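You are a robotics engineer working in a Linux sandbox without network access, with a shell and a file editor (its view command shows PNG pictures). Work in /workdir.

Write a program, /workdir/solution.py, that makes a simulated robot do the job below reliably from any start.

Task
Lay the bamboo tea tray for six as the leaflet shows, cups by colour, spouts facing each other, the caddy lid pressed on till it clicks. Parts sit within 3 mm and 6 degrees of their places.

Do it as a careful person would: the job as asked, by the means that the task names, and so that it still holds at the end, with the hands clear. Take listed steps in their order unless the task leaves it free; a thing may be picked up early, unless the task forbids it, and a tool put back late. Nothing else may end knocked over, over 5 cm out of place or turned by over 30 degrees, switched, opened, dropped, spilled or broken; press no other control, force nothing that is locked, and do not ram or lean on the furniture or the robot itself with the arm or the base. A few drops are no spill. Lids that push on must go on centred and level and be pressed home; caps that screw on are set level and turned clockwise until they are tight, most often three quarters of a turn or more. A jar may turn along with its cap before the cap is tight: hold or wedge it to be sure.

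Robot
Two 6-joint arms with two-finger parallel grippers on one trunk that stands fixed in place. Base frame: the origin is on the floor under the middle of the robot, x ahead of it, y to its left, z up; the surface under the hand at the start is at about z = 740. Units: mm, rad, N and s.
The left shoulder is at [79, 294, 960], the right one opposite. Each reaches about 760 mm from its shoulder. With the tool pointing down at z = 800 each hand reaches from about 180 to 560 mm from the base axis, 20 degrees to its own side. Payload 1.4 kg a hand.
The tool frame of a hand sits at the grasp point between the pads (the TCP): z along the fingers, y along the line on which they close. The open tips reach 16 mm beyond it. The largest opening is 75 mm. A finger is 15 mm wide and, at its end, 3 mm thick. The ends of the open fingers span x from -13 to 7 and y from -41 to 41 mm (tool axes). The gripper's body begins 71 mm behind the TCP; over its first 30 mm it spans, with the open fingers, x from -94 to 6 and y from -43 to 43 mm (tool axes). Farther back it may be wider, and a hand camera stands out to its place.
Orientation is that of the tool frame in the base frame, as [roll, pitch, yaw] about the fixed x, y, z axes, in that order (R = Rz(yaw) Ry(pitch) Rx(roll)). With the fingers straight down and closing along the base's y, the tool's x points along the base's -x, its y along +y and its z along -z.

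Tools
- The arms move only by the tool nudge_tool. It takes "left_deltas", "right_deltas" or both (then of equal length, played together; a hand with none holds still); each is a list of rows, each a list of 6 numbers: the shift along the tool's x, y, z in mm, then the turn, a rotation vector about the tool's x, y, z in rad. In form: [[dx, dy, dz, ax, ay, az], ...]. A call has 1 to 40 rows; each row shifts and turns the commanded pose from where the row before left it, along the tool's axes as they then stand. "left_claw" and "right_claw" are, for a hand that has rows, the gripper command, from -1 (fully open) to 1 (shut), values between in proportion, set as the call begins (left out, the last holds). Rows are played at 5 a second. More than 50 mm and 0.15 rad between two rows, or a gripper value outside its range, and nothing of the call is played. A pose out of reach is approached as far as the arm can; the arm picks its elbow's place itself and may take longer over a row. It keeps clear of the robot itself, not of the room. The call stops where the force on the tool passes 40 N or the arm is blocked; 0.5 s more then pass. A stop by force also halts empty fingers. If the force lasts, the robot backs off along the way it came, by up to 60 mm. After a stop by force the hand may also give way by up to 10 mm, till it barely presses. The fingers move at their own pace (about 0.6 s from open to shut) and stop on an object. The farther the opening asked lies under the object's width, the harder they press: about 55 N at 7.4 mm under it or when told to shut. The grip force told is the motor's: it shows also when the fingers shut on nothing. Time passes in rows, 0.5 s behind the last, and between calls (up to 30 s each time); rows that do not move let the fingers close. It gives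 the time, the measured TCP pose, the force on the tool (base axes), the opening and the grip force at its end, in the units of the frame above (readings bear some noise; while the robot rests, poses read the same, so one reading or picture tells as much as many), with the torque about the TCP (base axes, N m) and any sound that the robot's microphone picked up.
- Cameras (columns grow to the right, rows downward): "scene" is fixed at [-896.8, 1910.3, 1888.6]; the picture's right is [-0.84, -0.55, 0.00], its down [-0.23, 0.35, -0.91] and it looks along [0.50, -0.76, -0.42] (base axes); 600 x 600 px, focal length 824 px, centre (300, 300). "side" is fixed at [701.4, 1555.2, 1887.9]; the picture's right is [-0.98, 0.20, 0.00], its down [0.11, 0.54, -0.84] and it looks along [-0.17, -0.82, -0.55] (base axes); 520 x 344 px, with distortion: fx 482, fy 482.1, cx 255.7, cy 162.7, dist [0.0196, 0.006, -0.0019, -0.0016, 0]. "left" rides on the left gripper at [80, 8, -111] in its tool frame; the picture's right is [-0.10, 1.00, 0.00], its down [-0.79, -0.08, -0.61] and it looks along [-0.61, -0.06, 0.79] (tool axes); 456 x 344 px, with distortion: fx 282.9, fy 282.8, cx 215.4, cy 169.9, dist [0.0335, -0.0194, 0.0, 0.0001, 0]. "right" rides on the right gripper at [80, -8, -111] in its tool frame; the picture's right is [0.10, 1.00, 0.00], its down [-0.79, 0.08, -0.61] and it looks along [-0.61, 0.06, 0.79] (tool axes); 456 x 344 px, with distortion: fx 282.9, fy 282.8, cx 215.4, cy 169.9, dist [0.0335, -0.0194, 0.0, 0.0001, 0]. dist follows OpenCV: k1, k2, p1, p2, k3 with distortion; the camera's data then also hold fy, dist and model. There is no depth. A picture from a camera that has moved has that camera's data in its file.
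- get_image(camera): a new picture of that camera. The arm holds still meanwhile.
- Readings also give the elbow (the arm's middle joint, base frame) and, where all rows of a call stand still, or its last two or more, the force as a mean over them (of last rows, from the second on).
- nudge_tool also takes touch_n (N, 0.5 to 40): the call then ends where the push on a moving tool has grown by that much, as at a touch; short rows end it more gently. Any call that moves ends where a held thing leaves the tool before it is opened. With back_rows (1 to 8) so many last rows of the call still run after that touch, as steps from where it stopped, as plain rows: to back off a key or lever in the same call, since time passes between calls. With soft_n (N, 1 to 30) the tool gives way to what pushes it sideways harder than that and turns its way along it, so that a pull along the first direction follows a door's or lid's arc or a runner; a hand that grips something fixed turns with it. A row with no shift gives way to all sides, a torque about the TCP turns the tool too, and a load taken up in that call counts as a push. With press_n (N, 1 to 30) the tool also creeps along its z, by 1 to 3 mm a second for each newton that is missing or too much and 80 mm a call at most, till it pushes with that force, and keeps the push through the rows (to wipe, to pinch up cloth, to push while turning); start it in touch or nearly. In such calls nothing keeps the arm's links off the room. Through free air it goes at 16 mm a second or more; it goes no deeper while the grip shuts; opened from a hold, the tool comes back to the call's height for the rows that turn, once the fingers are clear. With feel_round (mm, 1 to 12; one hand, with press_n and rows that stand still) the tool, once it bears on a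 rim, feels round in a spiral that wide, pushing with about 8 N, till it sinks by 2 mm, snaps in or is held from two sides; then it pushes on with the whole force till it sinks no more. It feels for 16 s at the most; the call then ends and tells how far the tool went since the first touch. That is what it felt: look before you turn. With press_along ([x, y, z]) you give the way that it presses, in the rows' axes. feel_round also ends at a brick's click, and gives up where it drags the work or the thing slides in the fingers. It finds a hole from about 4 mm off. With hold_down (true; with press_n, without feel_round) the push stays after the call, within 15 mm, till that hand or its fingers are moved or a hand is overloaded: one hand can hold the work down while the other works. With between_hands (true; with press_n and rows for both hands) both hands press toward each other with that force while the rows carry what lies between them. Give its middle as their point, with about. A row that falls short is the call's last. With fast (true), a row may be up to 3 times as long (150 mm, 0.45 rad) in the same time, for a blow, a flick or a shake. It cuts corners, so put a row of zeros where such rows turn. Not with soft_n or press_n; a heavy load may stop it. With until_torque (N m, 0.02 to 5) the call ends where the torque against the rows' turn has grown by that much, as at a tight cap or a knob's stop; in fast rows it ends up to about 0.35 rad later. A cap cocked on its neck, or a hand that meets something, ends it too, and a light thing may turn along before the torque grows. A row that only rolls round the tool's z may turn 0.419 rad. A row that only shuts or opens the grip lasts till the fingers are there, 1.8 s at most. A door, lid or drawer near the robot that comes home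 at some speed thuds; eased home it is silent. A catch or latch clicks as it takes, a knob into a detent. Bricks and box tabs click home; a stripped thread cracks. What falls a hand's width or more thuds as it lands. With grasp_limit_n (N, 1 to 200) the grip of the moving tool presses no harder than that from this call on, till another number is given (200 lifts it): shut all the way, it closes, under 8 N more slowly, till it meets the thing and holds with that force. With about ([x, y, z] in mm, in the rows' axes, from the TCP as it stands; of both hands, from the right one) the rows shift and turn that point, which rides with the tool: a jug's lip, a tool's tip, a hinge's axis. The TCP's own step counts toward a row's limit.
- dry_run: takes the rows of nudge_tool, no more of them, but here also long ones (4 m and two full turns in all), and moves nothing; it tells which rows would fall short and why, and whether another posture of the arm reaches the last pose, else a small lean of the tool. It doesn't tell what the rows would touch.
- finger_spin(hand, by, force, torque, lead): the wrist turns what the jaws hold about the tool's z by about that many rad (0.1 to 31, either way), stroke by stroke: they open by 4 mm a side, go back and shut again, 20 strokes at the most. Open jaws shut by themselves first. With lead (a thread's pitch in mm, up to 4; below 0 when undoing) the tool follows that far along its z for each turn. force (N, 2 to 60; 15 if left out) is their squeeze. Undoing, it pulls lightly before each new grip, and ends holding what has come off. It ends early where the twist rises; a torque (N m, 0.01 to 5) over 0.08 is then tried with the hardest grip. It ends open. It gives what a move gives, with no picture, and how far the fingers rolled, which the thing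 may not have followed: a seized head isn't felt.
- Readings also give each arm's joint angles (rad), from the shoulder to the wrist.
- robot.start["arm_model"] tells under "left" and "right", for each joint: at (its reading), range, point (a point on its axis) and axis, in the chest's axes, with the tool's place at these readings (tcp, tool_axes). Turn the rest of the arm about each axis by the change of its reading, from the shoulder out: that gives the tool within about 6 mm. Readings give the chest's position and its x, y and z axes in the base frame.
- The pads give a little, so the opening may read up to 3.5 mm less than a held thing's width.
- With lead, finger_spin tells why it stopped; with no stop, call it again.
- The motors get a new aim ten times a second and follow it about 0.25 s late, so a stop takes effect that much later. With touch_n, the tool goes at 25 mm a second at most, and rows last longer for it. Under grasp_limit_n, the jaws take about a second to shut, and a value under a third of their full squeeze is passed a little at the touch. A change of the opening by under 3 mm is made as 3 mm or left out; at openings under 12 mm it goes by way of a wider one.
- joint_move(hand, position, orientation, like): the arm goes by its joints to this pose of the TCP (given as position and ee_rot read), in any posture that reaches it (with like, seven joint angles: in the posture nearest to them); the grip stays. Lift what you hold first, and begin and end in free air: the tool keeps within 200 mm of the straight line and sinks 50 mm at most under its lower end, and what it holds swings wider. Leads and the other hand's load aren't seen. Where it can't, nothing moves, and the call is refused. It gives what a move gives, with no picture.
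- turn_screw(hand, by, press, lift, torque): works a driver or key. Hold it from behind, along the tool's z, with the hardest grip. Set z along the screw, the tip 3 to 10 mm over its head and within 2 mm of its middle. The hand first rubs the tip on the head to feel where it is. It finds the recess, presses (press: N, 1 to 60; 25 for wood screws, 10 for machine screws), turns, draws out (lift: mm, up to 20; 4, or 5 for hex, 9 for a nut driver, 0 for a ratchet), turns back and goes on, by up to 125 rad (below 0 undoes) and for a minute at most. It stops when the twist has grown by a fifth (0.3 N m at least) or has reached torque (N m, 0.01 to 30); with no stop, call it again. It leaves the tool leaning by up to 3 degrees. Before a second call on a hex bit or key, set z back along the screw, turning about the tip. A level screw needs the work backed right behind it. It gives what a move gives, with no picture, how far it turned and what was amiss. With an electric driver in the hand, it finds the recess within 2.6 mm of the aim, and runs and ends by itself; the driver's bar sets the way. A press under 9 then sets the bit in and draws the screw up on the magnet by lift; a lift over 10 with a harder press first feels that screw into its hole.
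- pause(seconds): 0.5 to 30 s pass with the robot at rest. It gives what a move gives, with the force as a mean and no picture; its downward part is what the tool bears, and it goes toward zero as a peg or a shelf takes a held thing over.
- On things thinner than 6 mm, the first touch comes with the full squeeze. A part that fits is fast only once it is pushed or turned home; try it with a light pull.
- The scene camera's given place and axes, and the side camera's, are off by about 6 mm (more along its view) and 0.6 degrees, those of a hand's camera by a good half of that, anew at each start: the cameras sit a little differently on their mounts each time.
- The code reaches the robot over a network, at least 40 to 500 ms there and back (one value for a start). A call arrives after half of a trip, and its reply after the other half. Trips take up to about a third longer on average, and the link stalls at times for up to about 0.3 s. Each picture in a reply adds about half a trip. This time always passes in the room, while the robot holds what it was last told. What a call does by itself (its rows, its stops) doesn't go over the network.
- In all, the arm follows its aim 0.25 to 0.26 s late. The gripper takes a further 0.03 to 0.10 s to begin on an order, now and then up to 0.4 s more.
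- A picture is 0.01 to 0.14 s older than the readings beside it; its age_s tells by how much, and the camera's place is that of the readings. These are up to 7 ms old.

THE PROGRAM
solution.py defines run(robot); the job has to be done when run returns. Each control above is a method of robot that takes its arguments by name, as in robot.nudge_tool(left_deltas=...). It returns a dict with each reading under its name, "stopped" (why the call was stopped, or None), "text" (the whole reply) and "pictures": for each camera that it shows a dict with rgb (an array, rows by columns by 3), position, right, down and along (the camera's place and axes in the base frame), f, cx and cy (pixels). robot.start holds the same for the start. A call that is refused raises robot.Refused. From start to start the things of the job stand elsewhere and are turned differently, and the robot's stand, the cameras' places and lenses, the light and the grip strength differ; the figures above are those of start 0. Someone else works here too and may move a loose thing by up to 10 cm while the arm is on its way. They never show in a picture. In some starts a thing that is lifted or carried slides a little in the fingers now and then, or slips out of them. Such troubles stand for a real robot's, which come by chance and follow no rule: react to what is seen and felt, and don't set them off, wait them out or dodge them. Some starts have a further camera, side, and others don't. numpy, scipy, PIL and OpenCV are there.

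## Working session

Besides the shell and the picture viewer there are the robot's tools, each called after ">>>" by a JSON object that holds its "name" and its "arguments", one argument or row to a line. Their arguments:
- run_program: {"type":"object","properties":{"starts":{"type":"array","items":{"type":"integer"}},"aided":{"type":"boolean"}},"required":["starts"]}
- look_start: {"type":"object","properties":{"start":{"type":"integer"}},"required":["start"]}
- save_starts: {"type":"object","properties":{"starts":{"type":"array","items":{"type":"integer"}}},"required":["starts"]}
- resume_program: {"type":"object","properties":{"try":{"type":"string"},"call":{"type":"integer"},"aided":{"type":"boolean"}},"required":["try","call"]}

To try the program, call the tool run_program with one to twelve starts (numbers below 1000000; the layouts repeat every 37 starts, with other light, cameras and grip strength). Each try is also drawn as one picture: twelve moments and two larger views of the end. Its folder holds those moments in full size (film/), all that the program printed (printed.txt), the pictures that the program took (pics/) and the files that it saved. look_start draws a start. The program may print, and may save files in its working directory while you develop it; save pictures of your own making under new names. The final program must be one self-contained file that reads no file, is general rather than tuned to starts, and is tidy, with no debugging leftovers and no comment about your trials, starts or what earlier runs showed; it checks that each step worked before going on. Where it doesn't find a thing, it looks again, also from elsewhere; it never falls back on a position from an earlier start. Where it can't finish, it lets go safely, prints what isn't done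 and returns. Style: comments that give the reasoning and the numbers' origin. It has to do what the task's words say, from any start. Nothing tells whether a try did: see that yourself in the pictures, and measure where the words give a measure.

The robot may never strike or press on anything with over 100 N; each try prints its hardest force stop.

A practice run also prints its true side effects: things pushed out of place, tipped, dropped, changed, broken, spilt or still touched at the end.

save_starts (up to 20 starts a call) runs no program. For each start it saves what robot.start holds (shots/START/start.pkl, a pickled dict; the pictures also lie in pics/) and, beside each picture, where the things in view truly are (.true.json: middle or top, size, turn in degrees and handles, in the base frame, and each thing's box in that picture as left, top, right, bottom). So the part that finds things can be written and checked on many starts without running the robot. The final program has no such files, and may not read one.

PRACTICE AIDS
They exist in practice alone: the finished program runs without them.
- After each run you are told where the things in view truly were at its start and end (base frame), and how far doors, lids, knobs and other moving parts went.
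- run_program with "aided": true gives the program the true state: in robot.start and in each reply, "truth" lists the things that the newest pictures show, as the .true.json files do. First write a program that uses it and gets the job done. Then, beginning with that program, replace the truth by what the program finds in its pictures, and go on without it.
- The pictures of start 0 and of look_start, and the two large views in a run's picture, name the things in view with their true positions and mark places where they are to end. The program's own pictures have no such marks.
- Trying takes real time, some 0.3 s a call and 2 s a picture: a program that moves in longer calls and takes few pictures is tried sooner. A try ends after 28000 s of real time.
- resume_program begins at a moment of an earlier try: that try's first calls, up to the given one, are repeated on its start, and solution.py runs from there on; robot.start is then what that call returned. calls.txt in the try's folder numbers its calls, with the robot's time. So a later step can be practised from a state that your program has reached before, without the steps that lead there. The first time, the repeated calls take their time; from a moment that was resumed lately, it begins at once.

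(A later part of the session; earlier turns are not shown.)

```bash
        picture.slack.value = np.zeros(6)
        picture.arm.local_error = np.zeros(6)
        return refit(picture, tray, self.room.things, TRAY_SPREAD, guesses + [pose()])

    def search(self, wanted):
        """Clear up all doubts and look for what is missing: near its last place first, then all over the table.

        The wide search is made only while one of the `wanted` kinds is missing."""
        room, pictures = self.room, []
        for _ in range(3):
            for offset in np.vstack([np.zeros(3), 60 * circle(4)]) if room.tray in self.doubted else []:
                picture = self.look_at(shifted(room.tray.pose(), offset))
                if picture and self.relocate_tray(picture):
                    self.doubted.clear()
                    break
            if room.tray in self.doubted:
                raise Trouble("the tray can't be found")
            for thing in [thing for thing in dict.fromkeys(self.doubted) if not thing.hand]:
                picture = self.look_at(thing.pose())
                if room.tray in self.doubted:
                    break
                self.doubted = [other for other in self.doubted if other is not thing]
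                if picture is None or borne_out([picture], thing, room.things) > PRESENT:
                    thing.false_alarms += 1
                else:
                    pictures.append(picture)
                    self.last_seen.append(thing.pose())
                    room.things.remove(thing)
        self.doubted.clear()
        places = [shifted(place, offset) for offset in np.vstack([np.zeros(3), 70 * circle(4)]) for place in self.last_seen]
        wide = [pose([x, y * sign, TABLE]) for sign in (1, -1) for x, y in
                ((300, 200), (300, 400), (480, 420), (620, 380), (600, 200), (450, 250), (420, 20), (620, 20))]
        self.last_seen = []
        for number, place in enumerate(places + wide):
            if not self.missing() or (number >= len(places) and not set(wanted) & set(self.missing())):
                break
            picture = self.look_at(place)
            pictures += [picture] if picture else []
            for part in self.find_missing(pictures, (TABLE, TABLE + Tray.DECK)):
                on_tray = part.pose()[2, 3] > TABLE + Tray.FLOOR / 2
                part.move(part.pose(), SEEN, tray=room.tray if on_tray else None)
E
cat > src/80_handling.py <<'E'
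# ---------------------------------------------------------------------------
# Handling: taking a part, setting it down or into its seat, pressing the caddy's lid home.
# ---------------------------------------------------------------------------

SQUEEZE = 25  # N; ample for the heaviest part, and gentle to the thin ones
ORIGIN = np.zeros(3)


class Seat:
    """Where a part belongs: a place on the tray, or a height in the part of the seat `under` it."""

    def __init__(self, name, place, depth, under=None, yaw=0.0):
        self.name, self.rest, self.depth, self.under = name, upright(place, yaw), depth, under
        self.part = None

    def pose(self, tray):
        if self.under is None:
            return tray.pose() @ self.rest
        return (self.under.part.pose() if self.under.part else self.under.pose(tray)) @ self.rest


def heading_of(tool):
    return math.atan2(-tool[0, 1], tool[1, 1])


class Handler(Watcher):
    def pick(self, part, move):
        arm, kind, planned = move.arm, KINDS[part.name], part.pose()
        heading, tilt = HEADINGS[move.pick_heading] + yaw_of(planned), TILTS[move.tilt]
        grasp = grasp_pose(kind, planned, heading, tilt)
        above = raised(arm, grasp, grasp[2, 3] + max(HOVER, part.shape.height - kind.tips + 15))
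        self.travel(arm, above, opening_for(kind))
        self.check(arm, part)
        if flat_distance(part.pose(), planned) > 6 or (part.shape.tubes and abs(yaw_of(inverse(planned) @ part.pose())) > 0.12):
            raise Trouble("the " + part.name + " has been moved")
        place = grasp_pose(kind, part.pose(), heading, tilt)[:3, 3]
        try:
            self.went(arm, arm.creep(ORIGIN, place + UP * max(12, above[2, 3] - place[2] - 20), 12))
            self.went(arm, arm.creep(ORIGIN, place + 8 * UP, 12))
            if np.linalg.norm(arm.tool()[:3, 3] - place - 8 * UP) > 5:
                raise Trouble("a finger has met something")
            self.went(arm, arm.creep(ORIGIN, place, 5))
            arm.grip(0, grasp_limit_n=SQUEEZE)
            if abs(arm.width - kind.width) > 6:
                self.doubted.append(part)
                arm.grip(opening_for(kind))
                raise Trouble("the fingers have missed the " + part.name)
            # Shutting has centred the part between the pads.
            tool, there = arm.tool(), part.pose()
            aside = (apply(there, UP * kind.tips) - tool[:3, 3]) @ tool[:3, 1]
            part.move(shifted(there, -aside * tool[:3, 1]), IN_HAND, hand=arm)
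            arm.holds = part
        finally:
            self.rise(arm)

    def rise(self, arm):
        """Lift the hand straight up, slowly at first."""
        start = arm.tool()[:3, 3]
        self.went(arm, arm.follow([arm.bringing(ORIGIN, start + UP * height) for height in (2, 6, 13, 23, 35, 43, HOVER)]))

    def holding_over(self, arm, there, heading):
        """The tool's pose that has the held part upright at `there`, or turned for this heading if it is round."""
        grip = inverse(arm.holds.pose()) @ arm.tool()
        yaw = yaw_of(there) if arm.holds.shape.tubes else heading - heading_of(grip)
        return upright(there[:3, 3], yaw) @ grip

    def run_up(self, arm, low):
        """The readings from which each joint goes to `low` one way only, by more than any late correction.

        The way in is then 22 mm long, and ends with every joint's friction on a known side."""
        way = low - arm.reading_for(shifted(arm.tool_at(low, arm.local_error), 20 * UP))
        way[0] = math.copysign(0.014, low[0])
        way[2] = math.copysign(max(abs(way[2]), 0.03), way[2])
        way[3:] = -way[1] - way[2], 0, 0
        return low - way

    def foot(self, arm):
        return (inverse(arm.tool()) @ arm.holds.pose())[:3, 3]

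    def bring_over(self, arm, goal, heading):
        """Carry the held part to above `goal()`, look, and set it upright if it leans or is turned."""
        for attempt in range(3):
            tool = self.holding_over(arm, shifted(goal(), 3 * UP), heading)
            if not arm.reaches(tool, -0.08):
                raise Trouble("the place is out of reach as the part is held")
            start = arm.tool_at(self.run_up(arm, arm.reading_for(tool)), arm.local_error)
            if attempt:
                self.went(arm, arm.glide(start, 12))
            else:
                self.travel(arm, start)
            planned = goal()
            self.check(arm)
            if flat_distance(goal(), planned) > 10:
                raise Trouble("the place has been moved")
            turn = turn_of(arm.tool()[:3, :3] @ self.holding_over(arm, goal(), heading)[:3, :3].T)
            if math.hypot(turn[0], turn[1]) < 0.03 and (abs(turn[2]) < 0.045 or not arm.holds.shape.tubes):
                return

    def let_go(self, arm):
        part = arm.holds
        part.move(part.pose(), LET_GO)
        arm.holds = None
        arm.grip(min(OPENING, arm.width + 12))
        self.rise(arm)

    def set_down(self, part, move):
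        """Set the held part down on a free spot."""
        arm = move.arm
        self.bring_over(arm, lambda: move.spot, HEADINGS[move.put_heading] + yaw_of(move.spot))
        self.went(arm, arm.creep(self.foot(arm), move.spot[:3, 3] + 5 * UP, 10))
        self.went(arm, arm.creep(self.foot(arm), move.spot[:3, 3] - 2.5 * UP, 3, touching=True))
        self.let_go(arm)
        there = part.pose()
        on_tray = move.spot[2, 3] > TABLE + Tray.FLOOR / 2
        part.move(upright([*there[:2, 3], move.spot[2, 3]], yaw_of(there)), SEEN, tray=self.room.tray if on_tray else None)

    def insert(self, part, move, seat):
        """Lower the held part into its seat, let go, and look whether it sits."""
        arm, tray = move.arm, self.room.tray

        def mouth():
            return shifted(seat.pose(tray), seat.depth * UP)

        heading = HEADINGS[move.put_heading] + yaw_of(mouth())
        self.bring_over(arm, mouth, heading)
        # The fingertips stay above the seat's rim; where they allow it, the part is pushed 3 mm too far, about 1 N.
        lowest = max(-3.0, seat.depth - KINDS[part.name].tips + 0.5)
        bias = np.zeros(3)
        for attempt in range(6):
            if attempt:
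                low = arm.bringing(self.foot(arm), mouth()[:3, 3] + 3 * UP - bias)
                clear = arm.bringing(self.foot(arm), part.pose()[:3, 3] * [1, 1, 0] + UP * (mouth()[2, 3] + 8))
                self.went(arm, arm.follow([clear, self.run_up(arm, low)]))
            self.went(arm, arm.creep(self.foot(arm), mouth()[:3, 3] + 3 * UP - bias, 7))
            self.check(arm)
            miss = (part.pose() - mouth())[:3, 3] * [1, 1, 0]
            if np.linalg.norm(miss) > 0.8 + 0.2 * attempt:
                bias += 0.6 * miss if attempt else 0
                continue
            self.went(arm, arm.creep(self.foot(arm), seat.pose(tray)[:3, 3] + miss + lowest * UP, 4, touching=True))
            if part.pose()[2, 3] - seat.pose(tray)[2, 3] < (max(lowest, 0) + seat.depth) / 2:
                break
        else:
            self.rise(arm)
            raise Trouble("the " + part.name + " does not go into its seat")
        self.let_go(arm)
        part.move(upright(seat.pose(tray)[:3, 3] + miss, yaw_of(part.pose())), LET_GO, tray=tray)
        self.check(arm, part)

    def sits(self, part, seat):
        """Whether the part is down in its seat; the task allows 3 mm and 6 degrees."""
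        offset = inverse(seat.pose(self.room.tray)) @ part.pose()
        return (math.hypot(*offset[:2, 3]) < 2.9 and abs(offset[2, 3]) < 2.2 and lean_of(offset) < 0.08
                and (abs(yaw_of(offset)) < 0.085 or not part.shape.tubes))
E
cat > src/90_job.py <<'E'
# ---------------------------------------------------------------------------
# The job, in the leaflet's order.
# ---------------------------------------------------------------------------

def leaflet_steps():
    """The seats, step by step. Heights and depths follow from the parts' shapes."""
    sunk = Tray.DECK - Tray.FLOOR
    recesses = [(x, y, Tray.FLOOR) for x, y, _ in Tray.RECESSES]
    teapot = Seat("teapot", recesses[0], sunk)
    infuser = Seat("infuser", 19.5 * UP, 42.4, teapot)
    pitcher = Seat("pitcher", recesses[1], sunk, yaw=math.pi)  # its spout faces the teapot's
    caddy = Seat("caddy", recesses[2], sunk)
    stands = [Seat("stand", recess, sunk) for recess in recesses[3:]]
    colours = "green", "white", "blue", "blue", "green", "white"  # the middle row, then the near one, from the left
    single = [teapot, infuser, Seat("teapot lid", 36.9 * UP, 7.4, infuser), pitcher,
              Seat("strainer", 49 * UP, 9, pitcher), caddy, Seat("caddy lid", 54 * UP, 9.8, caddy),
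              Seat("brush", (*Tray.HOLDER, Tray.FLOOR), 21.1)]
    return [[seat] for seat in single] + [stands] + [
        [Seat(colour + " cup", 12 * UP, 4, stand) for colour, stand in zip(colours, stands)]]


class Job(Handler):
    def __init__(self, robot):
        super().__init__(robot)
        self.steps = leaflet_steps()
        self.seats = [seat for step in self.steps for seat in step]
        self.grasp = None  # the move by which the held part was taken
        self.failed = []  # (part, move) of grasps that have not worked

    def pick_costs(self, part):
        """For each arm, the costs of taking the part; one that is held stays in that grasp."""
        if part.hand:
            costs = np.full((len(TILTS), len(HEADINGS)), np.inf)
            costs[self.grasp.tilt, self.grasp.pick_heading] = 0
            return {part.hand: costs}
        costs = {arm: grasp_costs(self.room, arm, part, part.pose()) for arm in self.arms}
        for move in [move for other, move in self.failed if other is part]:
            costs[move.arm] += 1.5 * (np.cos(HEADINGS - HEADINGS[move.pick_heading]) > 0.9)
        return costs

    def put_costs(self, seat):
        part = Thing(seat.name, KINDS[seat.name].shape)
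        there = seat.pose(self.room.tray)
        return {arm: grasp_costs(self.room, arm, part, there) for arm in self.arms}

    def plan(self, seat, later):
        """The part for this seat and its move, such that the step's later seats can be served too."""
        seated = [other.part for other in self.seats]
        parts = [thing for thing in self.room.things if thing.name == seat.name and thing not in seated]
        parts = [part for part in parts if part.hand] or parts
        if not parts:
            raise Trouble("no " + seat.name + " can be found")
        seats = [seat] + [other for other in later if other.name == seat.name][:len(parts) - 1]
        picks, puts = {part: self.pick_costs(part) for part in parts}, {one: self.put_costs(one) for one in seats}
        moves = {(part, one): cheapest(best_move(arm, part, costs, puts[one][arm]) for arm, costs in picks[part].items())
                 for part in parts for one in seats}
        part = min(itertools.permutations(parts, len(seats)),
                   key=lambda order: sum(min(moves[pair].cost, 2 * AWKWARD) for pair in zip(order, seats)))[0]
        move = moves[part, seat]
        if part.hand and (part, self.grasp) in self.failed:
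            move = move._replace(cost=np.inf)
        if move.cost > AWKWARD:
            move = cheapest([move, by_way_of_spot(self.room, part, picks[part], puts[seat])])
        if move.cost > (1000 if part.hand else 100):
            raise Trouble("the " + seat.name + " can't be brought to its seat")
        return part, move

    def fill(self, seat, later):
        """Bring a part to this seat, looking and planning anew after anything that goes wrong."""
        for _ in range(8):
            part = move = None
            try:
                if self.doubted or self.last_seen or seat.name in self.missing():
                    self.search([seat.name])
                part, move = self.plan(seat, later)
                if not part.hand:
                    self.grasp = move
                    self.pick(part, move)
                if move.spot is not None:
                    self.set_down(part, move)
                    continue
                self.insert(part, move, seat)
                if not self.sits(part, seat):
                    raise Trouble("the " + part.name + " does not sit")
                seat.part, there = part, part.pose()
                part.move(upright([*there[:2, 3], seat.pose(self.room.tray)[2, 3]], yaw_of(there)), ON_TRAY,
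                          tray=self.room.tray)
                return
            except Trouble as trouble:
                print(trouble)
                if move and not self.doubted:
                    self.failed.append((part, self.grasp))

    def do(self):
        if not any(self.survey() for _ in range(3)):
            print("Not done: the tray was not found.")
            return
        for step in self.steps:
            for number, seat in enumerate(step):
                if seat.under is None or seat.under.part:
                    self.fill(seat, step[number + 1:])
        for arm in self.arms:
            self.drive(arm, arm.park)
        undone = [seat.name for seat in self.seats if not seat.part]
        print("Not done: " + ", ".join(undone) + "." if undone else "The tray is laid.")


def run(robot):
    Job(robot).do()
E
cat > devdrv.py <<'E'


# ---- development driver (not part of the final program) ----
import pickle, traceback, time as _time
np.set_printoptions(precision=1, suppress=True, linewidth=200)
_LOG = []; _T = {"t": 0.0, "n": 0}; _OUT = []
def say(*a):
    _OUT.append("%6.1f #%d " % (_T["t"], _T["n"]) + " ".join(str(x) for x in a))
def _flush():
    open("dev.txt", "w").write("\n".join(_OUT) + "\n"); pickle.dump(_LOG, open("log.pkl", "wb"))
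_print = print
def print(*a):
    say("PRINT", *a); _print("%.0f" % _T["t"], *a)
class _Rob:
    def __init__(s, r): s._r = r; s.start = r.start; s.Refused = r.Refused
    def __getattr__(s, k):
        def f(**kw):
            r = getattr(s._r, k)(**kw); _T["n"] += 1; _T["t"] = r.get("time_s", _T["t"])
            extra = [l for l in r["text"].split("\n") if ":" not in l[:24] or l.startswith(("sound", "heard"))]
            if r["stopped"] or (extra and k != "get_image"): say("  REPLY", r["stopped"], extra)
            return r
        return f
def snap(j):
    T = j.room.things if j.room else []
    ix = lambda t: T.index(t) if t in T else None
    return dict(n=_T["n"], t=_T["t"],
        arms=[dict(q=a.q, lead=a.lead, width=a.width, local=a.local_error.copy(), mount=a.mount_error.value.copy(), joint=a.joint_error.value.copy(), colour=a.table_colour, holds=ix(a.holds)) for a in j.arms],
        things=[(t.name, t.rest, t.error.value.copy(), t.error.spread, t.hand and t.hand.name, bool(t.tray), t.false_alarms) for t in T],
        room={k: v for k, v in vars(j.room).items() if k not in ("tray", "things")} if j.room else None,
        seats=[ix(s.part) for s in j.seats], grasp=j.grasp and j.grasp._replace(arm=j.grasp.arm.name)._asdict())
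def restore(j, s):
    arms = {a.name: a for a in j.arms}; T = []
    for name, rest, val, spread, hand, tray, fa in s["things"]:
        t = Thing(name, Tray() if name == "tray" else HOLDER if name == "holder" else KINDS[name].shape, rest, spread, arms.get(hand), T[0] if tray else None)
        t.error.value = val.copy(); t.false_alarms = fa; T.append(t)
    j.room = Room(T[0]); j.room.things = T; vars(j.room).update(s["room"])
    for a, d in zip(j.arms, s["arms"]):
        a.q, a.lead, a.width, a.local_error, a.table_colour = d["q"], d["lead"], d["width"], d["local"], d["colour"]
        a.mount_error.value, a.joint_error.value = d["mount"], d["joint"]; a.holds = None if d["holds"] is None else T[d["holds"]]
    for seat, i in zip(j.seats, s["seats"]): seat.part = None if i is None else T[i]
    if s["grasp"]: j.grasp = Move(**s["grasp"])._replace(arm=arms[s["grasp"]["arm"]])
def _wrap(cls, name, before=None, after=None):
    old = getattr(cls, name)
    def f(self, *a, **k):
        c = before(self, *a, **k) if before else None
        r = old(self, *a, **k)
        if after: after(self, r, c, *a, **k)
        return r
    setattr(cls, name, f)
def _lb(j, arm, focus=None):
    e = dict(kind="look", arm=arm.name, focus=j.room.things.index(focus) if focus else None, before=snap(j)); _LOG.append(e)
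    return e, arm.tool(), focus and focus.pose(), arm.holds and inverse(arm.tool()) @ arm.holds.pose()
def _la(j, pic, c, arm, focus=None):
    e, tool, f0, h0 = c; e["after"] = snap(j); S = j.room.things
    txt = "  look tool%s" % (arm.tool() - tool)[:3, 3]
    if focus: txt += " focus%s sup %d/%d" % ((focus.pose() - f0)[:3, 3], *support([pic], focus, S))
    if arm.holds:
        h = inverse(arm.tool()) @ arm.holds.pose()
        txt += " held%s%s sup %d/%d" % ((h - h0)[:3, 3], np.degrees(turn_of(h[:3, :3] @ h0[:3, :3].T)), *support([pic], arm.holds, S))
        if _T.get("seat"):
            o = arm.holds.pose(); g = _T["seat"].pose(j.room.tray); d = (o - g)[:3, 3] @ rot([0, 0, arm.q[0]])
            txt += " | over seat(rad,tan,z)%s lean %.1f" % (d - _T["seat"].depth * UP, np.degrees(lean_of(o)))
    say(txt, "tray %d/%d" % support([pic], S[0], S), [t.name for t in j.doubted] or "")
_wrap(Watcher, "look", _lb, _la)
def _pa(j, r, c, seat, later):
    p, m = r; _T["seat"] = seat if m.spot is None else None
    say("PLAN", p.name, p.pose()[:3, 3], m.arm.name, "cost %.1f tilt %.2f" % (m.cost, TILTS[m.tilt]), "" if m.spot is None else "via %s" % m.spot[:3, 3])
_wrap(Job, "plan", None, _pa)
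def _fb(j, seat, later):
    _LOG.append(dict(kind="fill", seat=j.seats.index(seat), before=snap(j))); _flush()
_wrap(Job, "fill", _fb)
_wrap(Arm, "grip", None, lambda a, r, c, w, **k: say("  grip", round(w), "->", a.width, "force", a.force))
def _ca(a, r, c, point, place, pace, **k):
    say("  creep err(rad,tan,z)", (apply(a.tool(), point) - place) @ rot([0, 0, a.q[0]]), "touch" if k else "", a.force if k else "")
_wrap(Arm, "creep", None, _ca)
def _sa(j, r, c, part, seat):
    o = inverse(seat.pose(j.room.tray)) @ part.pose()
    say("SITS", part.name, r, o[:3, 3], "lean %.1f" % np.degrees(lean_of(o)), "yaw %.1f" % np.degrees(yaw_of(o)) if part.shape.tubes else "")
_wrap(Handler, "sits", None, _sa)
_wrap(Watcher, "survey", None, lambda j, r, c: say("SURVEY", r, j.room and (j.missing(), j.room.tray.pose()[:2, 3], round(np.degrees(yaw_of(j.room.tray.pose()))))))
_wrap(Watcher, "search", lambda j, w: say("SEARCH", w, [t.name for t in j.doubted], j.missing()), lambda j, r, c, w: say("SEARCHED", j.missing()))
def run(robot):
    try:
        j = Job(_Rob(robot))
        DEV(j)
    except Exception:
        say(traceback.format_exc()); _print(traceback.format_exc()[-600:])
    _flush()
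def DEV(j): j.do()
E
cat > build.sh <<'E'
#!/bin/bash
# build.sh [extra.py]: development build; build.sh final: the plain program
cd /workdir
if [ "$1" = final ]; then cat src/*.py > solution.py; else cat src/*.py devdrv.py $1 > solution.py; fi
python3 -m py_compile solution.py && wc -l solution.py
E
chmod +x build.sh; ./build.sh
cat > x3.py <<'E'
from lib import *
a=mkarms()['left']
for (x,y,z),h,t,w in SURVEY+[((270,370,960),0,.1,0)]:
    T=tool_pose((x,y,z),h,t);print(a.reaches(T),a.joints(T))
E
python3 x3.py
```

```text
1927 solution.py
True [-0.58  0.18  1.68  1.23  0.   -0.03]
True [-0.88  0.56  1.41  0.93  0.17 -0.61]
True [-0.47  0.64  1.21  1.23 -0.07  0.83]
True [-0.22  0.86  0.84  1.35  0.18 -1.11]
True [-0.02  0.52  1.38  0.98  0.01 -0.02]
True [ 0.07  0.08  1.78  1.24 -0.    0.07]
True [-0.25  0.01  1.9   1.24  0.   -1.5 ]
True [ 0.17  0.49  1.4   1.16 -0.02  0.17]
True [ 0.27 -0.01  1.97  1.27  0.03  0.27]
True [ 0.29 -0.12  2.    1.16 -0.03  0.29]
```

>>> {"name": "run_program", "arguments": {
  "starts": [0,1]
}}

```text
start 0: the program ran to its end; ended at 969 s after 603 calls; force stops 0; side effects: none; picture: runs/012_start0/film.png
truly, at the start (base frame, mm): bamboo tea tray middle [410.0, -7.0, 759.0], turned -93.0 degrees; cup stand middle [296.0, 208.0, 748.0], turned 172.0 degrees; green tea cup middle [410.0, -292.0, 758.0], turned 169.0 degrees; cup stand middle [292.0, -222.0, 748.0], turned -31.0 degrees; white tea cup middle [395.0, 297.0, 758.0], turned -95.0 degrees; cup stand middle [409.0, 195.0, 748.0], turned -91.0 degrees; blue tea cup middle [500.0, -293.0, 758.0], turned -90.0 degrees; cup stand middle [397.0, -211.0, 748.0], turned -91.0 degrees; blue tea cup middle [465.0, 278.0, 758.0], turned -85.0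 degrees; cup stand middle [491.0, 198.0, 748.0], turned -86.0 degrees; green tea cup middle [328.0, -315.0, 758.0], turned 147.0 degrees; cup stand middle [490.0, -218.0, 748.0], turned -94.0 degrees; white tea cup middle [287.0, 294.0, 758.0], turned -109.0 degrees; clay teapot middle [425.0, 388.0, 771.0], turned 16.0 degrees; tea infuser middle [308.0, 416.0, 762.0], turned -95.0 degrees; teapot lid middle [581.0, 226.0, 755.0], turned -87.0 degrees
truly, at the end (base frame, mm): bamboo tea tray middle [410.0, -7.0, 759.0], turned -93.0 degrees; cup stand middle [317.0, 90.0, 764.0], turned 170.0 degrees; green tea cup middle [399.0, 85.0, 786.0], turned -122.0 degrees; cup stand middle [312.0, -2.0, 764.0], turned -18.0 degrees; white tea cup middle [307.0, -96.0, 786.0], turned -142.0 degrees; cup stand middle [394.0, -7.0, 764.0], turned -64.0 degrees; blue tea cup middle [389.0, -97.0, 786.0], turned -92.0 degrees; cup stand middle [307.0, -95.0, 764.0], turned -58.0 degrees; blue tea cup middle [318.0, 89.0, 786.0], turned -118.0 degrees; cup stand middle [398.0, 85.0, 764.0], turned -83.0 degrees; green tea cup middle [312.0, -2.0, 786.0], turned -131.0 degrees; cup stand middle [389.0, -98.0, 764.0], turned -110.0 degrees; white tea cup middle [394.0, -8.0, 786.0], turned -125.0 degrees; clay teapot middle [496.0, 74.0, 787.0], turned -93.0 degrees; tea infuser middle [495.0, 72.0, 798.0], turned 152.0 degrees; teapot lid middle [496.0, 71.0, 829.0], turned -117.0 degrees
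283 the strainer does not go into its seat
363 the pitcher is not where it was
689 the green cup does not go into its seat
873 the place has been moved
968 The tray is laid.

start 1: the program ran to its end; ended at 1556 s after 811 calls; force stops 0; side effects: tea cup1 is still touched; picture: runs/012_start1/film.png
truly, at the start (base frame, mm): bamboo tea tray middle [375.0, -55.0, 759.0], turned -90.0 degrees; cup stand middle [257.0, 140.0, 748.0], turned -86.0 degrees; green tea cup middle [300.0, -342.0, 758.0], turned 6.0 degrees; cup stand middle [260.0, -262.0, 748.0], turned -102.0 degrees; white tea cup middle [338.0, 241.0, 758.0], turned -71.0 degrees; cup stand middle [356.0, 151.0, 748.0], turned -81.0 degrees; blue tea cup middle [428.0, -345.0, 758.0], turned -88.0 degrees; cup stand middle [401.0, -266.0, 748.0], turned -108.0 degrees; blue tea cup middle [419.0, 245.0, 758.0], turned -96.0 degrees; cup stand middle [486.0, 352.0, 748.0], turned 5.0 degrees; green tea cup middle [194.0, -343.0, 758.0], turned -81.0 degrees; cup stand middle [485.0, -455.0, 748.0], turned 123.0 degrees; white tea cup middle [242.0, 239.0, 758.0], turned -112.0 degrees; clay teapot middle [681.0, 243.0, 771.0], turned -163.0 degrees; tea infuser middle [266.0, 325.0, 762.0], turned 128.0 degrees; teapot lid middle [477.0, 149.0, 755.0], turned 47.0 degrees
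truly, at the end (base frame, mm): bamboo tea tray middle [375.0, -55.0, 759.0], turned -90.0 degrees; cup stand middle [257.0, 140.0, 748.0], turned -86.0 degrees; green tea cup middle [300.0, -342.0, 758.0], turned 6.0 degrees; cup stand middle [260.0, -262.0, 748.0], turned -102.0 degrees; white tea cup middle [287.0, 371.0, 950.0], turned -128.0 degrees; cup stand middle [361.0, -56.0, 764.0], turned -62.0 degrees; blue tea cup middle [428.0, -345.0, 758.0], turned -88.0 degrees; cup stand middle [413.0, -286.0, 748.0], turned -148.0 degrees; blue tea cup middle [419.0, 245.0, 758.0], turned -96.0 degrees; cup stand middle [279.0, 36.0, 764.0], turned -8.0 degrees; green tea cup middle [194.0, -343.0, 758.0], turned -81.0 degrees; cup stand middle [332.0, -292.0, 748.0], turned -43.0 degrees; white tea cup middle [360.0, -55.0, 786.0], turned -121.0 degrees; clay teapot middle [457.0, 31.0, 787.0], turned -90.0 degrees; tea infuser middle [457.0, 28.0, 798.0], turned 78.0 degrees; teapot lid middle [457.0, 28.0, 829.0], turned 25.0 degrees
252 the caddy is not where it was
342 the brush does not go into its seat
399 the brush does not sit
435 the brush does not go into its seat
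435 the place is out of reach as the part is held
435 the place is out of reach as the part is held
435 the place is out of reach as the part is held
435 the place is out of reach as the part is held
480 the fingers have missed the stand
581 the brush is not where it was
714 the brush is not where it was
808 the brush is not where it was
892 the brush is not where it was
906 the brush is not where it was
943 the brush is not where it was
978 the brush is not where it was
1012 the brush is not where it was
1054 the brush is not where it was
1181 the brush is not where it was
1186 the brush is not where it was
1193 the brush is not where it was
1198 the brush is not where it was
1202 the brush is not where it was
1208 the brush is not where it was
1213 the brush is not where it was
1257 the brush is not where it was
1262 the brush is not where it was
1267 the brush is not where it was
1272 the brush is not where it was
1275 the brush is not where it was
1280 the brush is not where it was
1284 the brush is not where it was
1288 the brush is not where it was
1292 the brush is not where it was
1296 the brush is not where it was
1300 the brush is not where it was
1304 the brush is not where it was
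1307 the brush is not where it was
1311 the brush is not where it was
1316 the brush is not where it was
1319 the brush is not where it was
1356 the white cup does not sit
1372 the place has been moved
1395 the stand is not where it was
1423 the brush is not where it was
1461 the white cup does not go into its seat
1520 the white cup is not where it was
1529 the white cup is not where it was
1532 the white cup is not where it was
1536 the white cup is not where it was
1540 the white cup is not where it was
1543 the white cup is not where it was
1546 the white cup is not where it was
1549 the white cup is not where it was
1552 the white cup is not where it was
1556 Not done: brush, stand, stand, stand, stand, green cup, white cup, blue cup, blue cup, green cup, white cup.
```

```bash
cd /workdir
head -150 runs/012_start0/dev.txt | cut -c1-190
```

```text
   3.1 #3   REPLY None ["right joints allow a turn about the tool's z of: [2.443, -1.745]"]
   5.1 #4   REPLY None ["left joints allow a turn about the tool's z of: [2.094, -2.094]"]
   7.4 #6   REPLY None ["left joints allow a turn about the tool's z of: [2.793, -1.396]"]
  10.5 #8   REPLY None ["left joints allow a turn about the tool's z of: [1.222, -2.967]"]
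  15.4 #10   REPLY None ["left joints allow a turn about the tool's z of: [0.698, -0.873]"]
  18.5 #12   REPLY None ["left joints allow a turn about the tool's z of: [2.094, -2.094]"]
  20.7 #14   REPLY None ["left joints allow a turn about the tool's z of: [2.094, -2.269]"]
  24.1 #16   REPLY None ["left joints allow a turn about the tool's z of: [3.84, -0.524]"]
  27.6 #18   REPLY None ["left joints allow a turn about the tool's z of: [1.92, -2.269]"]
  29.9 #20   REPLY None ["left joints allow a turn about the tool's z of: [1.92, -2.443]"]
  31.6 #22   REPLY None ["left joints allow a turn about the tool's z of: [1.745, -2.443]"]
  46.6 #23   REPLY None ["right joints allow a turn about the tool's z of: [2.094, -2.094]"]
  48.8 #25   REPLY None ["right joints allow a turn about the tool's z of: [1.396, -2.793]"]
  51.8 #27   REPLY None ["right joints allow a turn about the tool's z of: [2.967, -1.222]"]
  56.7 #29   REPLY None ["right joints allow a turn about the tool's z of: [0.873, -0.873]"]
  59.6 #31   REPLY None ["right joints allow a turn about the tool's z of: [2.094, -2.094]"]
  61.9 #33   REPLY None ["right joints allow a turn about the tool's z of: [2.269, -2.094]"]
  65.4 #35   REPLY None ["right joints allow a turn about the tool's z of: [0.524, -3.84]"]
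  68.9 #37   REPLY None ["right joints allow a turn about the tool's z of: [2.269, -1.92]"]
  71.1 #39   REPLY None ["right joints allow a turn about the tool's z of: [2.443, -1.745]"]
  72.7 #41   REPLY None ["right joints allow a turn about the tool's z of: [2.443, -1.745]"]
  72.7 #41 SURVEY True ({}, array([409.5,  -7.8]), -93)
  72.7 #41 PLAN teapot [427.6 388.5 740.1] left cost 0.5 tilt 0.20 
 101.9 #42   REPLY None ["left joints allow a turn about the tool's z of: [2.618, -1.571]"]
 101.9 #43   look tool[-0.3 -1.  -0.3] focus[ 0.6  0.3 -0. ] sup 153/181 tray 0/0 
 103.8 #44   REPLY None ["left joints allow a turn about the tool's z of: [2.618, -1.571]"]
 103.8 #44   creep err(rad,tan,z) [-0.5 -0.1 -2.1]  
 105.2 #45   REPLY None ["left joints allow a turn about the tool's z of: [2.618, -1.571]"]
 105.2 #45   creep err(rad,tan,z) [1.1 0.  0.9]  
 106.3 #46   REPLY None ["left joints allow a turn about the tool's z of: [2.618, -1.571]"]
 106.3 #46   creep err(rad,tan,z) [-1.8  0.1 -0.3]  
 108.1 #47   REPLY None ["left joints allow a turn about the tool's z of: [2.618, -1.571]"]
 108.1 #47   grip 0 -> 59.8 force [0.6 0.8 0.7]
 110.2 #48   REPLY None ["left joints allow a turn about the tool's z of: [2.618, -1.571]"]
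 114.6 #49   REPLY None ["left joints allow a turn about the tool's z of: [1.222, -2.793]"]
 114.6 #50   look tool[ 0.3  0.3 -0.4] held[-1.1  0.2 -0.9][-0.1  0.1  0.1] sup 127/178 | over seat(rad,tan,z)[-0.8 10.2 22.5] lean 0.8 tray 164/219 
 116.6 #51   REPLY None ["left joints allow a turn about the tool's z of: [1.222, -2.793]"]
 116.6 #51   creep err(rad,tan,z) [ 0.2 -0.8  0.2]  
 116.6 #52   look tool[-0.3  0.  -0.4] held[-0.   0.1  0.1][-0.1  0.   0. ] sup 129/178 | over seat(rad,tan,z)[ 0.1 -0.6  2.8] lean 0.8 tray 144/197 
 118.4 #53   REPLY None ["left joints allow a turn about the tool's z of: [1.222, -2.793]"]
 118.4 #53   creep err(rad,tan,z) [-0.4  0.9  2.9] touch [0.9 0.2 3.3]
 119.6 #54   REPLY None ["left joints allow a turn about the tool's z of: [1.222, -2.793]"]
 119.6 #54   grip 72 -> 71.8 force [ 0.7  0.5 -0.4]
 121.7 #55   REPLY None ["left joints allow a turn about the tool's z of: [1.222, -2.793]"]
 121.7 #56   look tool[ 0.2 -0.1 -0. ] focus[0.3 1.3 0.2] sup 139/180 tray 234/292 
 121.7 #56 SITS teapot True [-0.5  0.2  0.2] lean 0.7 yaw -0.3
 121.7 #56 PLAN infuser [307.9 415.6 740. ] left cost 0.6 tilt 0.20 
 128.3 #57   REPLY None ["left joints allow a turn about the tool's z of: [2.618, -1.571]"]
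 128.3 #58   look tool[-0.5 -0.2 -0.5] focus[1.9 1.9 0.4] sup 110/139 tray 0/0 
 130.1 #59   REPLY None ["left joints allow a turn about the tool's z of: [2.618, -1.571]"]
 130.1 #59   creep err(rad,tan,z) [-0.6 -0.5 -0.7]  
 131.2 #60   REPLY None ["left joints allow a turn about the tool's z of: [2.618, -1.571]"]
 131.2 #60   creep err(rad,tan,z) [-0.9 -0.4 -0.7]  
 132.3 #61   REPLY None ["left joints allow a turn about the tool's z of: [2.618, -1.571]"]
 132.3 #61   creep err(rad,tan,z) [0.4 0.4 0.3]  
 134.1 #62   REPLY None ["left joints allow a turn about the tool's z of: [2.618, -1.571]"]
 134.1 #62   grip 0 -> 47.6 force [-0.4 -0.5  1. ]
 136.2 #63   REPLY None ["left joints allow a turn about the tool's z of: [2.618, -1.571]"]
 140.9 #64   REPLY None ["left joints allow a turn about the tool's z of: [1.396, -2.793]"]
 140.9 #65   look tool[ 0.2  0.3 -0.2] held[-1.  -0.2 -1.5][ 0.4 -0.1 -0.1] sup 115/147 | over seat(rad,tan,z)[ 0.9  8.9 23.8] lean 0.4 tray 122/156 
 143.1 #66   REPLY None ["left joints allow a turn about the tool's z of: [1.396, -2.793]"]
 143.1 #66   creep err(rad,tan,z) [1.8 0.1 2.3]  
 143.1 #67   look tool[-0.2  0.1 -0.5] held[-0.2  0.1  0.2][-0.1 -0.   0. ] sup 115/147 | over seat(rad,tan,z)[ 1.8 -0.   4.6] lean 0.1 tray 132/170 
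 144.9 #68   REPLY None ["left joints allow a turn about the tool's z of: [1.396, -2.793]"]
 146.4 #69   REPLY None ["left joints allow a turn about the tool's z of: [1.396, -2.793]"]
 146.4 #69   creep err(rad,tan,z) [0.8 1.2 0.7]  
 146.4 #70   look tool[ 0.  -0.1  0.1] held[-0.2 -0.   0.1][ 0.  -0.1 -0. ] sup 115/147 | over seat(rad,tan,z)[0.9 1.1 3.6] lean 0.5 tray 132/170 
 148.1 #71   REPLY None ["left joints allow a turn about the tool's z of: [1.396, -2.793]"]
 149.5 #72   REPLY None ["left joints allow a turn about the tool's z of: [1.396, -2.793]"]
 149.5 #72   creep err(rad,tan,z) [ 0.1  2.5 -4.5]  
 149.5 #73   look tool[0.4 0.4 0. ] held[ 0.5  0.1 -0.5][-0.   0.3  0. ] sup 111/134 | over seat(rad,tan,z)[-0.7  2.6 -1. ] lean 0.1 tray 134/175 
 151.3 #74   REPLY None ["left joints allow a turn about the tool's z of: [1.396, -2.793]"]
 152.6 #75   REPLY None ["left joints allow a turn about the tool's z of: [1.396, -2.793]"]
 152.6 #75   creep err(rad,tan,z) [0.4 1.1 1. ]  
 152.6 #76   look tool[-0.2 -0.4  0.4] held[-0.3 -0.   0.3][ 0.  -0.2 -0. ] sup 114/147 | over seat(rad,tan,z)[ 0.7 -1.8  4.3] lean 0.4 tray 137/174 
 154.5 #77   REPLY None ["left joints allow a turn about the tool's z of: [1.396, -2.793]"]
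 156.2 #78   REPLY None ["left joints allow a turn about the tool's z of: [1.396, -2.793]"]
 156.2 #78   creep err(rad,tan,z) [-1.   1.9  1.2]  
 156.2 #79   look tool[-0.   0.2 -0.2] held[-0.1 -0.   0. ][ 0. -0. -0.] sup 115/147 | over seat(rad,tan,z)[-2.1  0.7  4. ] lean 0.2 tray 135/175 
 158.0 #80   REPLY None ["left joints allow a turn about the tool's z of: [1.396, -2.793]"]
 159.5 #81   REPLY None ["left joints allow a turn about the tool's z of: [1.396, -2.793]"]
 159.5 #81   creep err(rad,tan,z) [-1.   2.1  0.9]  
 159.5 #82   look tool[-0.2  0.  -0.4] held[-0.  0.  0.][-0. -0.  0.] sup 115/147 | over seat(rad,tan,z)[-0.3  0.6  3.4] lean 0.2 tray 134/174 
 163.2 #83   REPLY None ["left joints allow a turn about the tool's z of: [1.396, -2.793]"]
 163.2 #83   creep err(rad,tan,z) [ 0.3 -1.7  1.3] touch [ 3.2 -1.5  5.5]
 164.4 #84   REPLY None ["left joints allow a turn about the tool's z of: [1.396, -2.793]"]
 164.4 #84   grip 60 -> 59.5 force [-0.1 -0.1  0.6]
 166.5 #85   REPLY None ["left joints allow a turn about the tool's z of: [1.396, -2.793]"]
 166.5 #86   look tool[0.4 0.1 0.2] focus[-0.4 -1.   1.1] sup 96/105 tray 189/231 
 166.5 #86 SITS infuser True [ 0.9 -0.3  1.3] lean 0.1 
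 166.5 #86 PLAN teapot lid [581.5 225.7 740.1] left cost 0.5 tilt 0.30 
 171.0 #87   REPLY None ["left joints allow a turn about the tool's z of: [2.269, -1.92]"]
 171.0 #88   look tool[-0.1 -0.4 -0.5] focus[ 0.7 -0.1 -0.2] sup 47/63 tray 7/10 
 172.7 #89   REPLY None ["left joints allow a turn about the tool's z of: [2.269, -1.92]"]
 172.7 #89   creep err(rad,tan,z) [ 2.3 -0.7  0.4]  
 174.1 #90   REPLY None ["left joints allow a turn about the tool's z of: [2.269, -1.92]"]
 174.1 #90   creep err(rad,tan,z) [-1.2 -0.5 -0.8]  
 175.2 #91   REPLY None ["left joints allow a turn about the tool's z of: [2.269, -1.92]"]
 175.2 #91   creep err(rad,tan,z) [-2.1  0.8 -0.7]  
 176.9 #92   REPLY None ["left joints allow a turn about the tool's z of: [2.269, -1.92]"]
 176.9 #92   grip 0 -> 14.0 force [-1.8  0.1  2.5]
 179.1 #93   REPLY None ["left joints allow a turn about the tool's z of: [2.269, -1.92]"]
 182.4 #94   REPLY None ["left joints allow a turn about the tool's z of: [2.094, -2.094]"]
 182.4 #95   look tool[ 0.1 -0.5  0.3] held[ 1.5  0.  -0.3][-0.1 -0.6  0. ] sup 61/65 | over seat(rad,tan,z)[ 0.6  6.4 24.4] lean 1.1 tray 148/179 
 184.8 #96   REPLY None ["left joints allow a turn about the tool's z of: [2.094, -2.094]"]
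 184.8 #96   creep err(rad,tan,z) [-0.8  1.8 -0.6]  
 184.8 #97   look tool[ 0.1  0.5 -0.2] held[ 0.1 -0.  -0.2][ 0.1  0.2 -0. ] sup 60/65 | over seat(rad,tan,z)[-1.3  2.6  2.4] lean 0.9 tray 168/206 
 186.6 #98   REPLY None ["left joints allow a turn about the tool's z of: [2.094, -2.094]"]
 188.1 #99   REPLY None ["left joints allow a turn about the tool's z of: [2.094, -2.094]"]
 188.1 #99   creep err(rad,tan,z) [-0.6  2.1  1. ]  
 188.1 #100   look tool[ 0.2 -0.   0.2] held[-0.1  0.   0.2][ 0.  -0.1 -0. ] sup 60/65 | over seat(rad,tan,z)[-0.4  2.4  4.1] lean 1.0 tray 166/202 
 190.0 #101   REPLY None ["left joints allow a turn about the tool's z of: [2.094, -2.094]"]
 191.3 #102   REPLY None ["left joints allow a turn about the tool's z of: [2.094, -2.094]"]
 191.3 #102   creep err(rad,tan,z) [2.9 1.3 0.2]  
 191.3 #103   look tool[ 0.1 -0.  -0.1] held[ 0.1  0.  -0.1][ 0.  0. -0.] sup 60/65 | over seat(rad,tan,z)[ 3.2 -0.5  3.1] lean 1.1 tray 163/200 
 193.0 #104   REPLY None ["left joints allow a turn about the tool's z of: [2.094, -2.094]"]
 194.3 #105   REPLY None ["left joints allow a turn about the tool's z of: [2.094, -2.094]"]
 194.3 #105   creep err(rad,tan,z) [2.3 0.8 3.4]  
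 194.3 #106   look tool[ 0.1 -0.   0. ] held[-0.1 -0.   0.1][ 0.  -0.1 -0. ] sup 59/65 | over seat(rad,tan,z)[ 0.6 -0.1  6.4] lean 1.2 tray 166/201 
 196.8 #107   REPLY None ["left joints allow a turn about the tool's z of: [2.094, -2.094]"]
 196.8 #107   creep err(rad,tan,z) [-0.4 -0.6  4. ] touch [-1.1 -0.1  4.7]
 198.4 #108   REPLY None ["left joints allow a turn about the tool's z of: [2.094, -2.094]"]
 198.4 #108   grip 26 -> 26.0 force [ 0.8 -0.4  0. ]
 200.6 #109   REPLY None ["left joints allow a turn about the tool's z of: [2.094, -2.094]"]
 200.6 #110   look tool[-0.1  0.  -0.4] focus[-0.2 -0.7  0.5] sup 52/64 tray 148/179 
 200.6 #110 SITS teapot lid True [1.  1.  0.6] lean 1.8 
 200.6 #110 PLAN pitcher [ 460.8 -393.4  740.4] right cost 0.4 tilt 0.20 
 205.1 #111   REPLY None ["left joints allow a turn about the tool's z of: [1.745, -2.618]"]
 207.4 #112   REPLY None ["right joints allow a turn about the tool's z of: [2.443, -1.571]"]
 207.4 #113   look tool[-1.1 -0.3 -0.6] focus[ 0.2 -0.1 -0.1] sup 150/175 tray 4/6 
 209.3 #114   REPLY None ["right joints allow a turn about the tool's z of: [2.443, -1.571]"]
 209.3 #114   creep err(rad,tan,z) [-1.3 -0.3 -0.8]  
 210.7 #115   REPLY None ["right joints allow a turn about the tool's z of: [2.443, -1.571]"]
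 210.7 #115   creep err(rad,tan,z) [ 2.7 -0.2  1. ]  
 211.9 #116   REPLY None ["right joints allow a turn about the tool's z of: [2.443, -1.571]"]
 211.9 #116   creep err(rad,tan,z) [-0.6 -0.2 -0.1]  
 213.6 #117   REPLY None ["right joints allow a turn about the tool's z of: [2.443, -1.571]"]
 213.6 #117   grip 0 -> 53.8 force [ 0.5 -0.2  2.4]
 215.7 #118   REPLY None ["right joints allow a turn about the tool's z of: [2.443, -1.571]"]
 219.0 #119   REPLY None ["right joints allow a turn about the tool's z of: [2.793, -1.396]"]
 219.0 #120   look tool[-0.2  0.4 -0. ] held[-1.3 -0.3 -0.3][ 0.3 -0.6  0.2] sup 119/162 | over seat(rad,tan,z)[ 2.1 -7.9 21.9] lean 0.8 tray 137/186 
 220.8 #121   REPLY None ["right joints allow a turn about the tool's z of: [2.793, -1.396]"]
 220.8 #121   creep err(rad,tan,z) [-1.2 -0.5 -2.9]  
 220.8 #122   look tool[ 0.1 -0.5 -0.2] held[0.1 0.1 0. ][-0.   0.2 -0. ] sup 122/162 | over seat(rad,tan,z)[-1.6 -1.7 -0.2] lean 0.8 tray 164/202 
 222.6 #123   REPLY None ["right joints allow a turn about the tool's z of: [2.793, -1.396]"]
 223.9 #124   REPLY None ["right joints allow a turn about the tool's z of: [2.793, -1.396]"]
 223.9 #124   creep err(rad,tan,z) [ 2.4 -2.5  2.4]  
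 223.9 #125   look tool[-0.1 -0.1 -0.4] held[-0.1  0.1  0.1][-0.1 -0.  -0. ] sup 117/162 | over seat(rad,tan,z)[ 2.3 -2.2  4.9] lean 1.0 tray 150/200 
 225.6 #126   REPLY None ["right joints allow a turn about the tool's z of: [2.793, -1.396]"]
 226.9 #127   REPLY None ["right joints allow a turn about the tool's z of: [2.793, -1.396]"]
```

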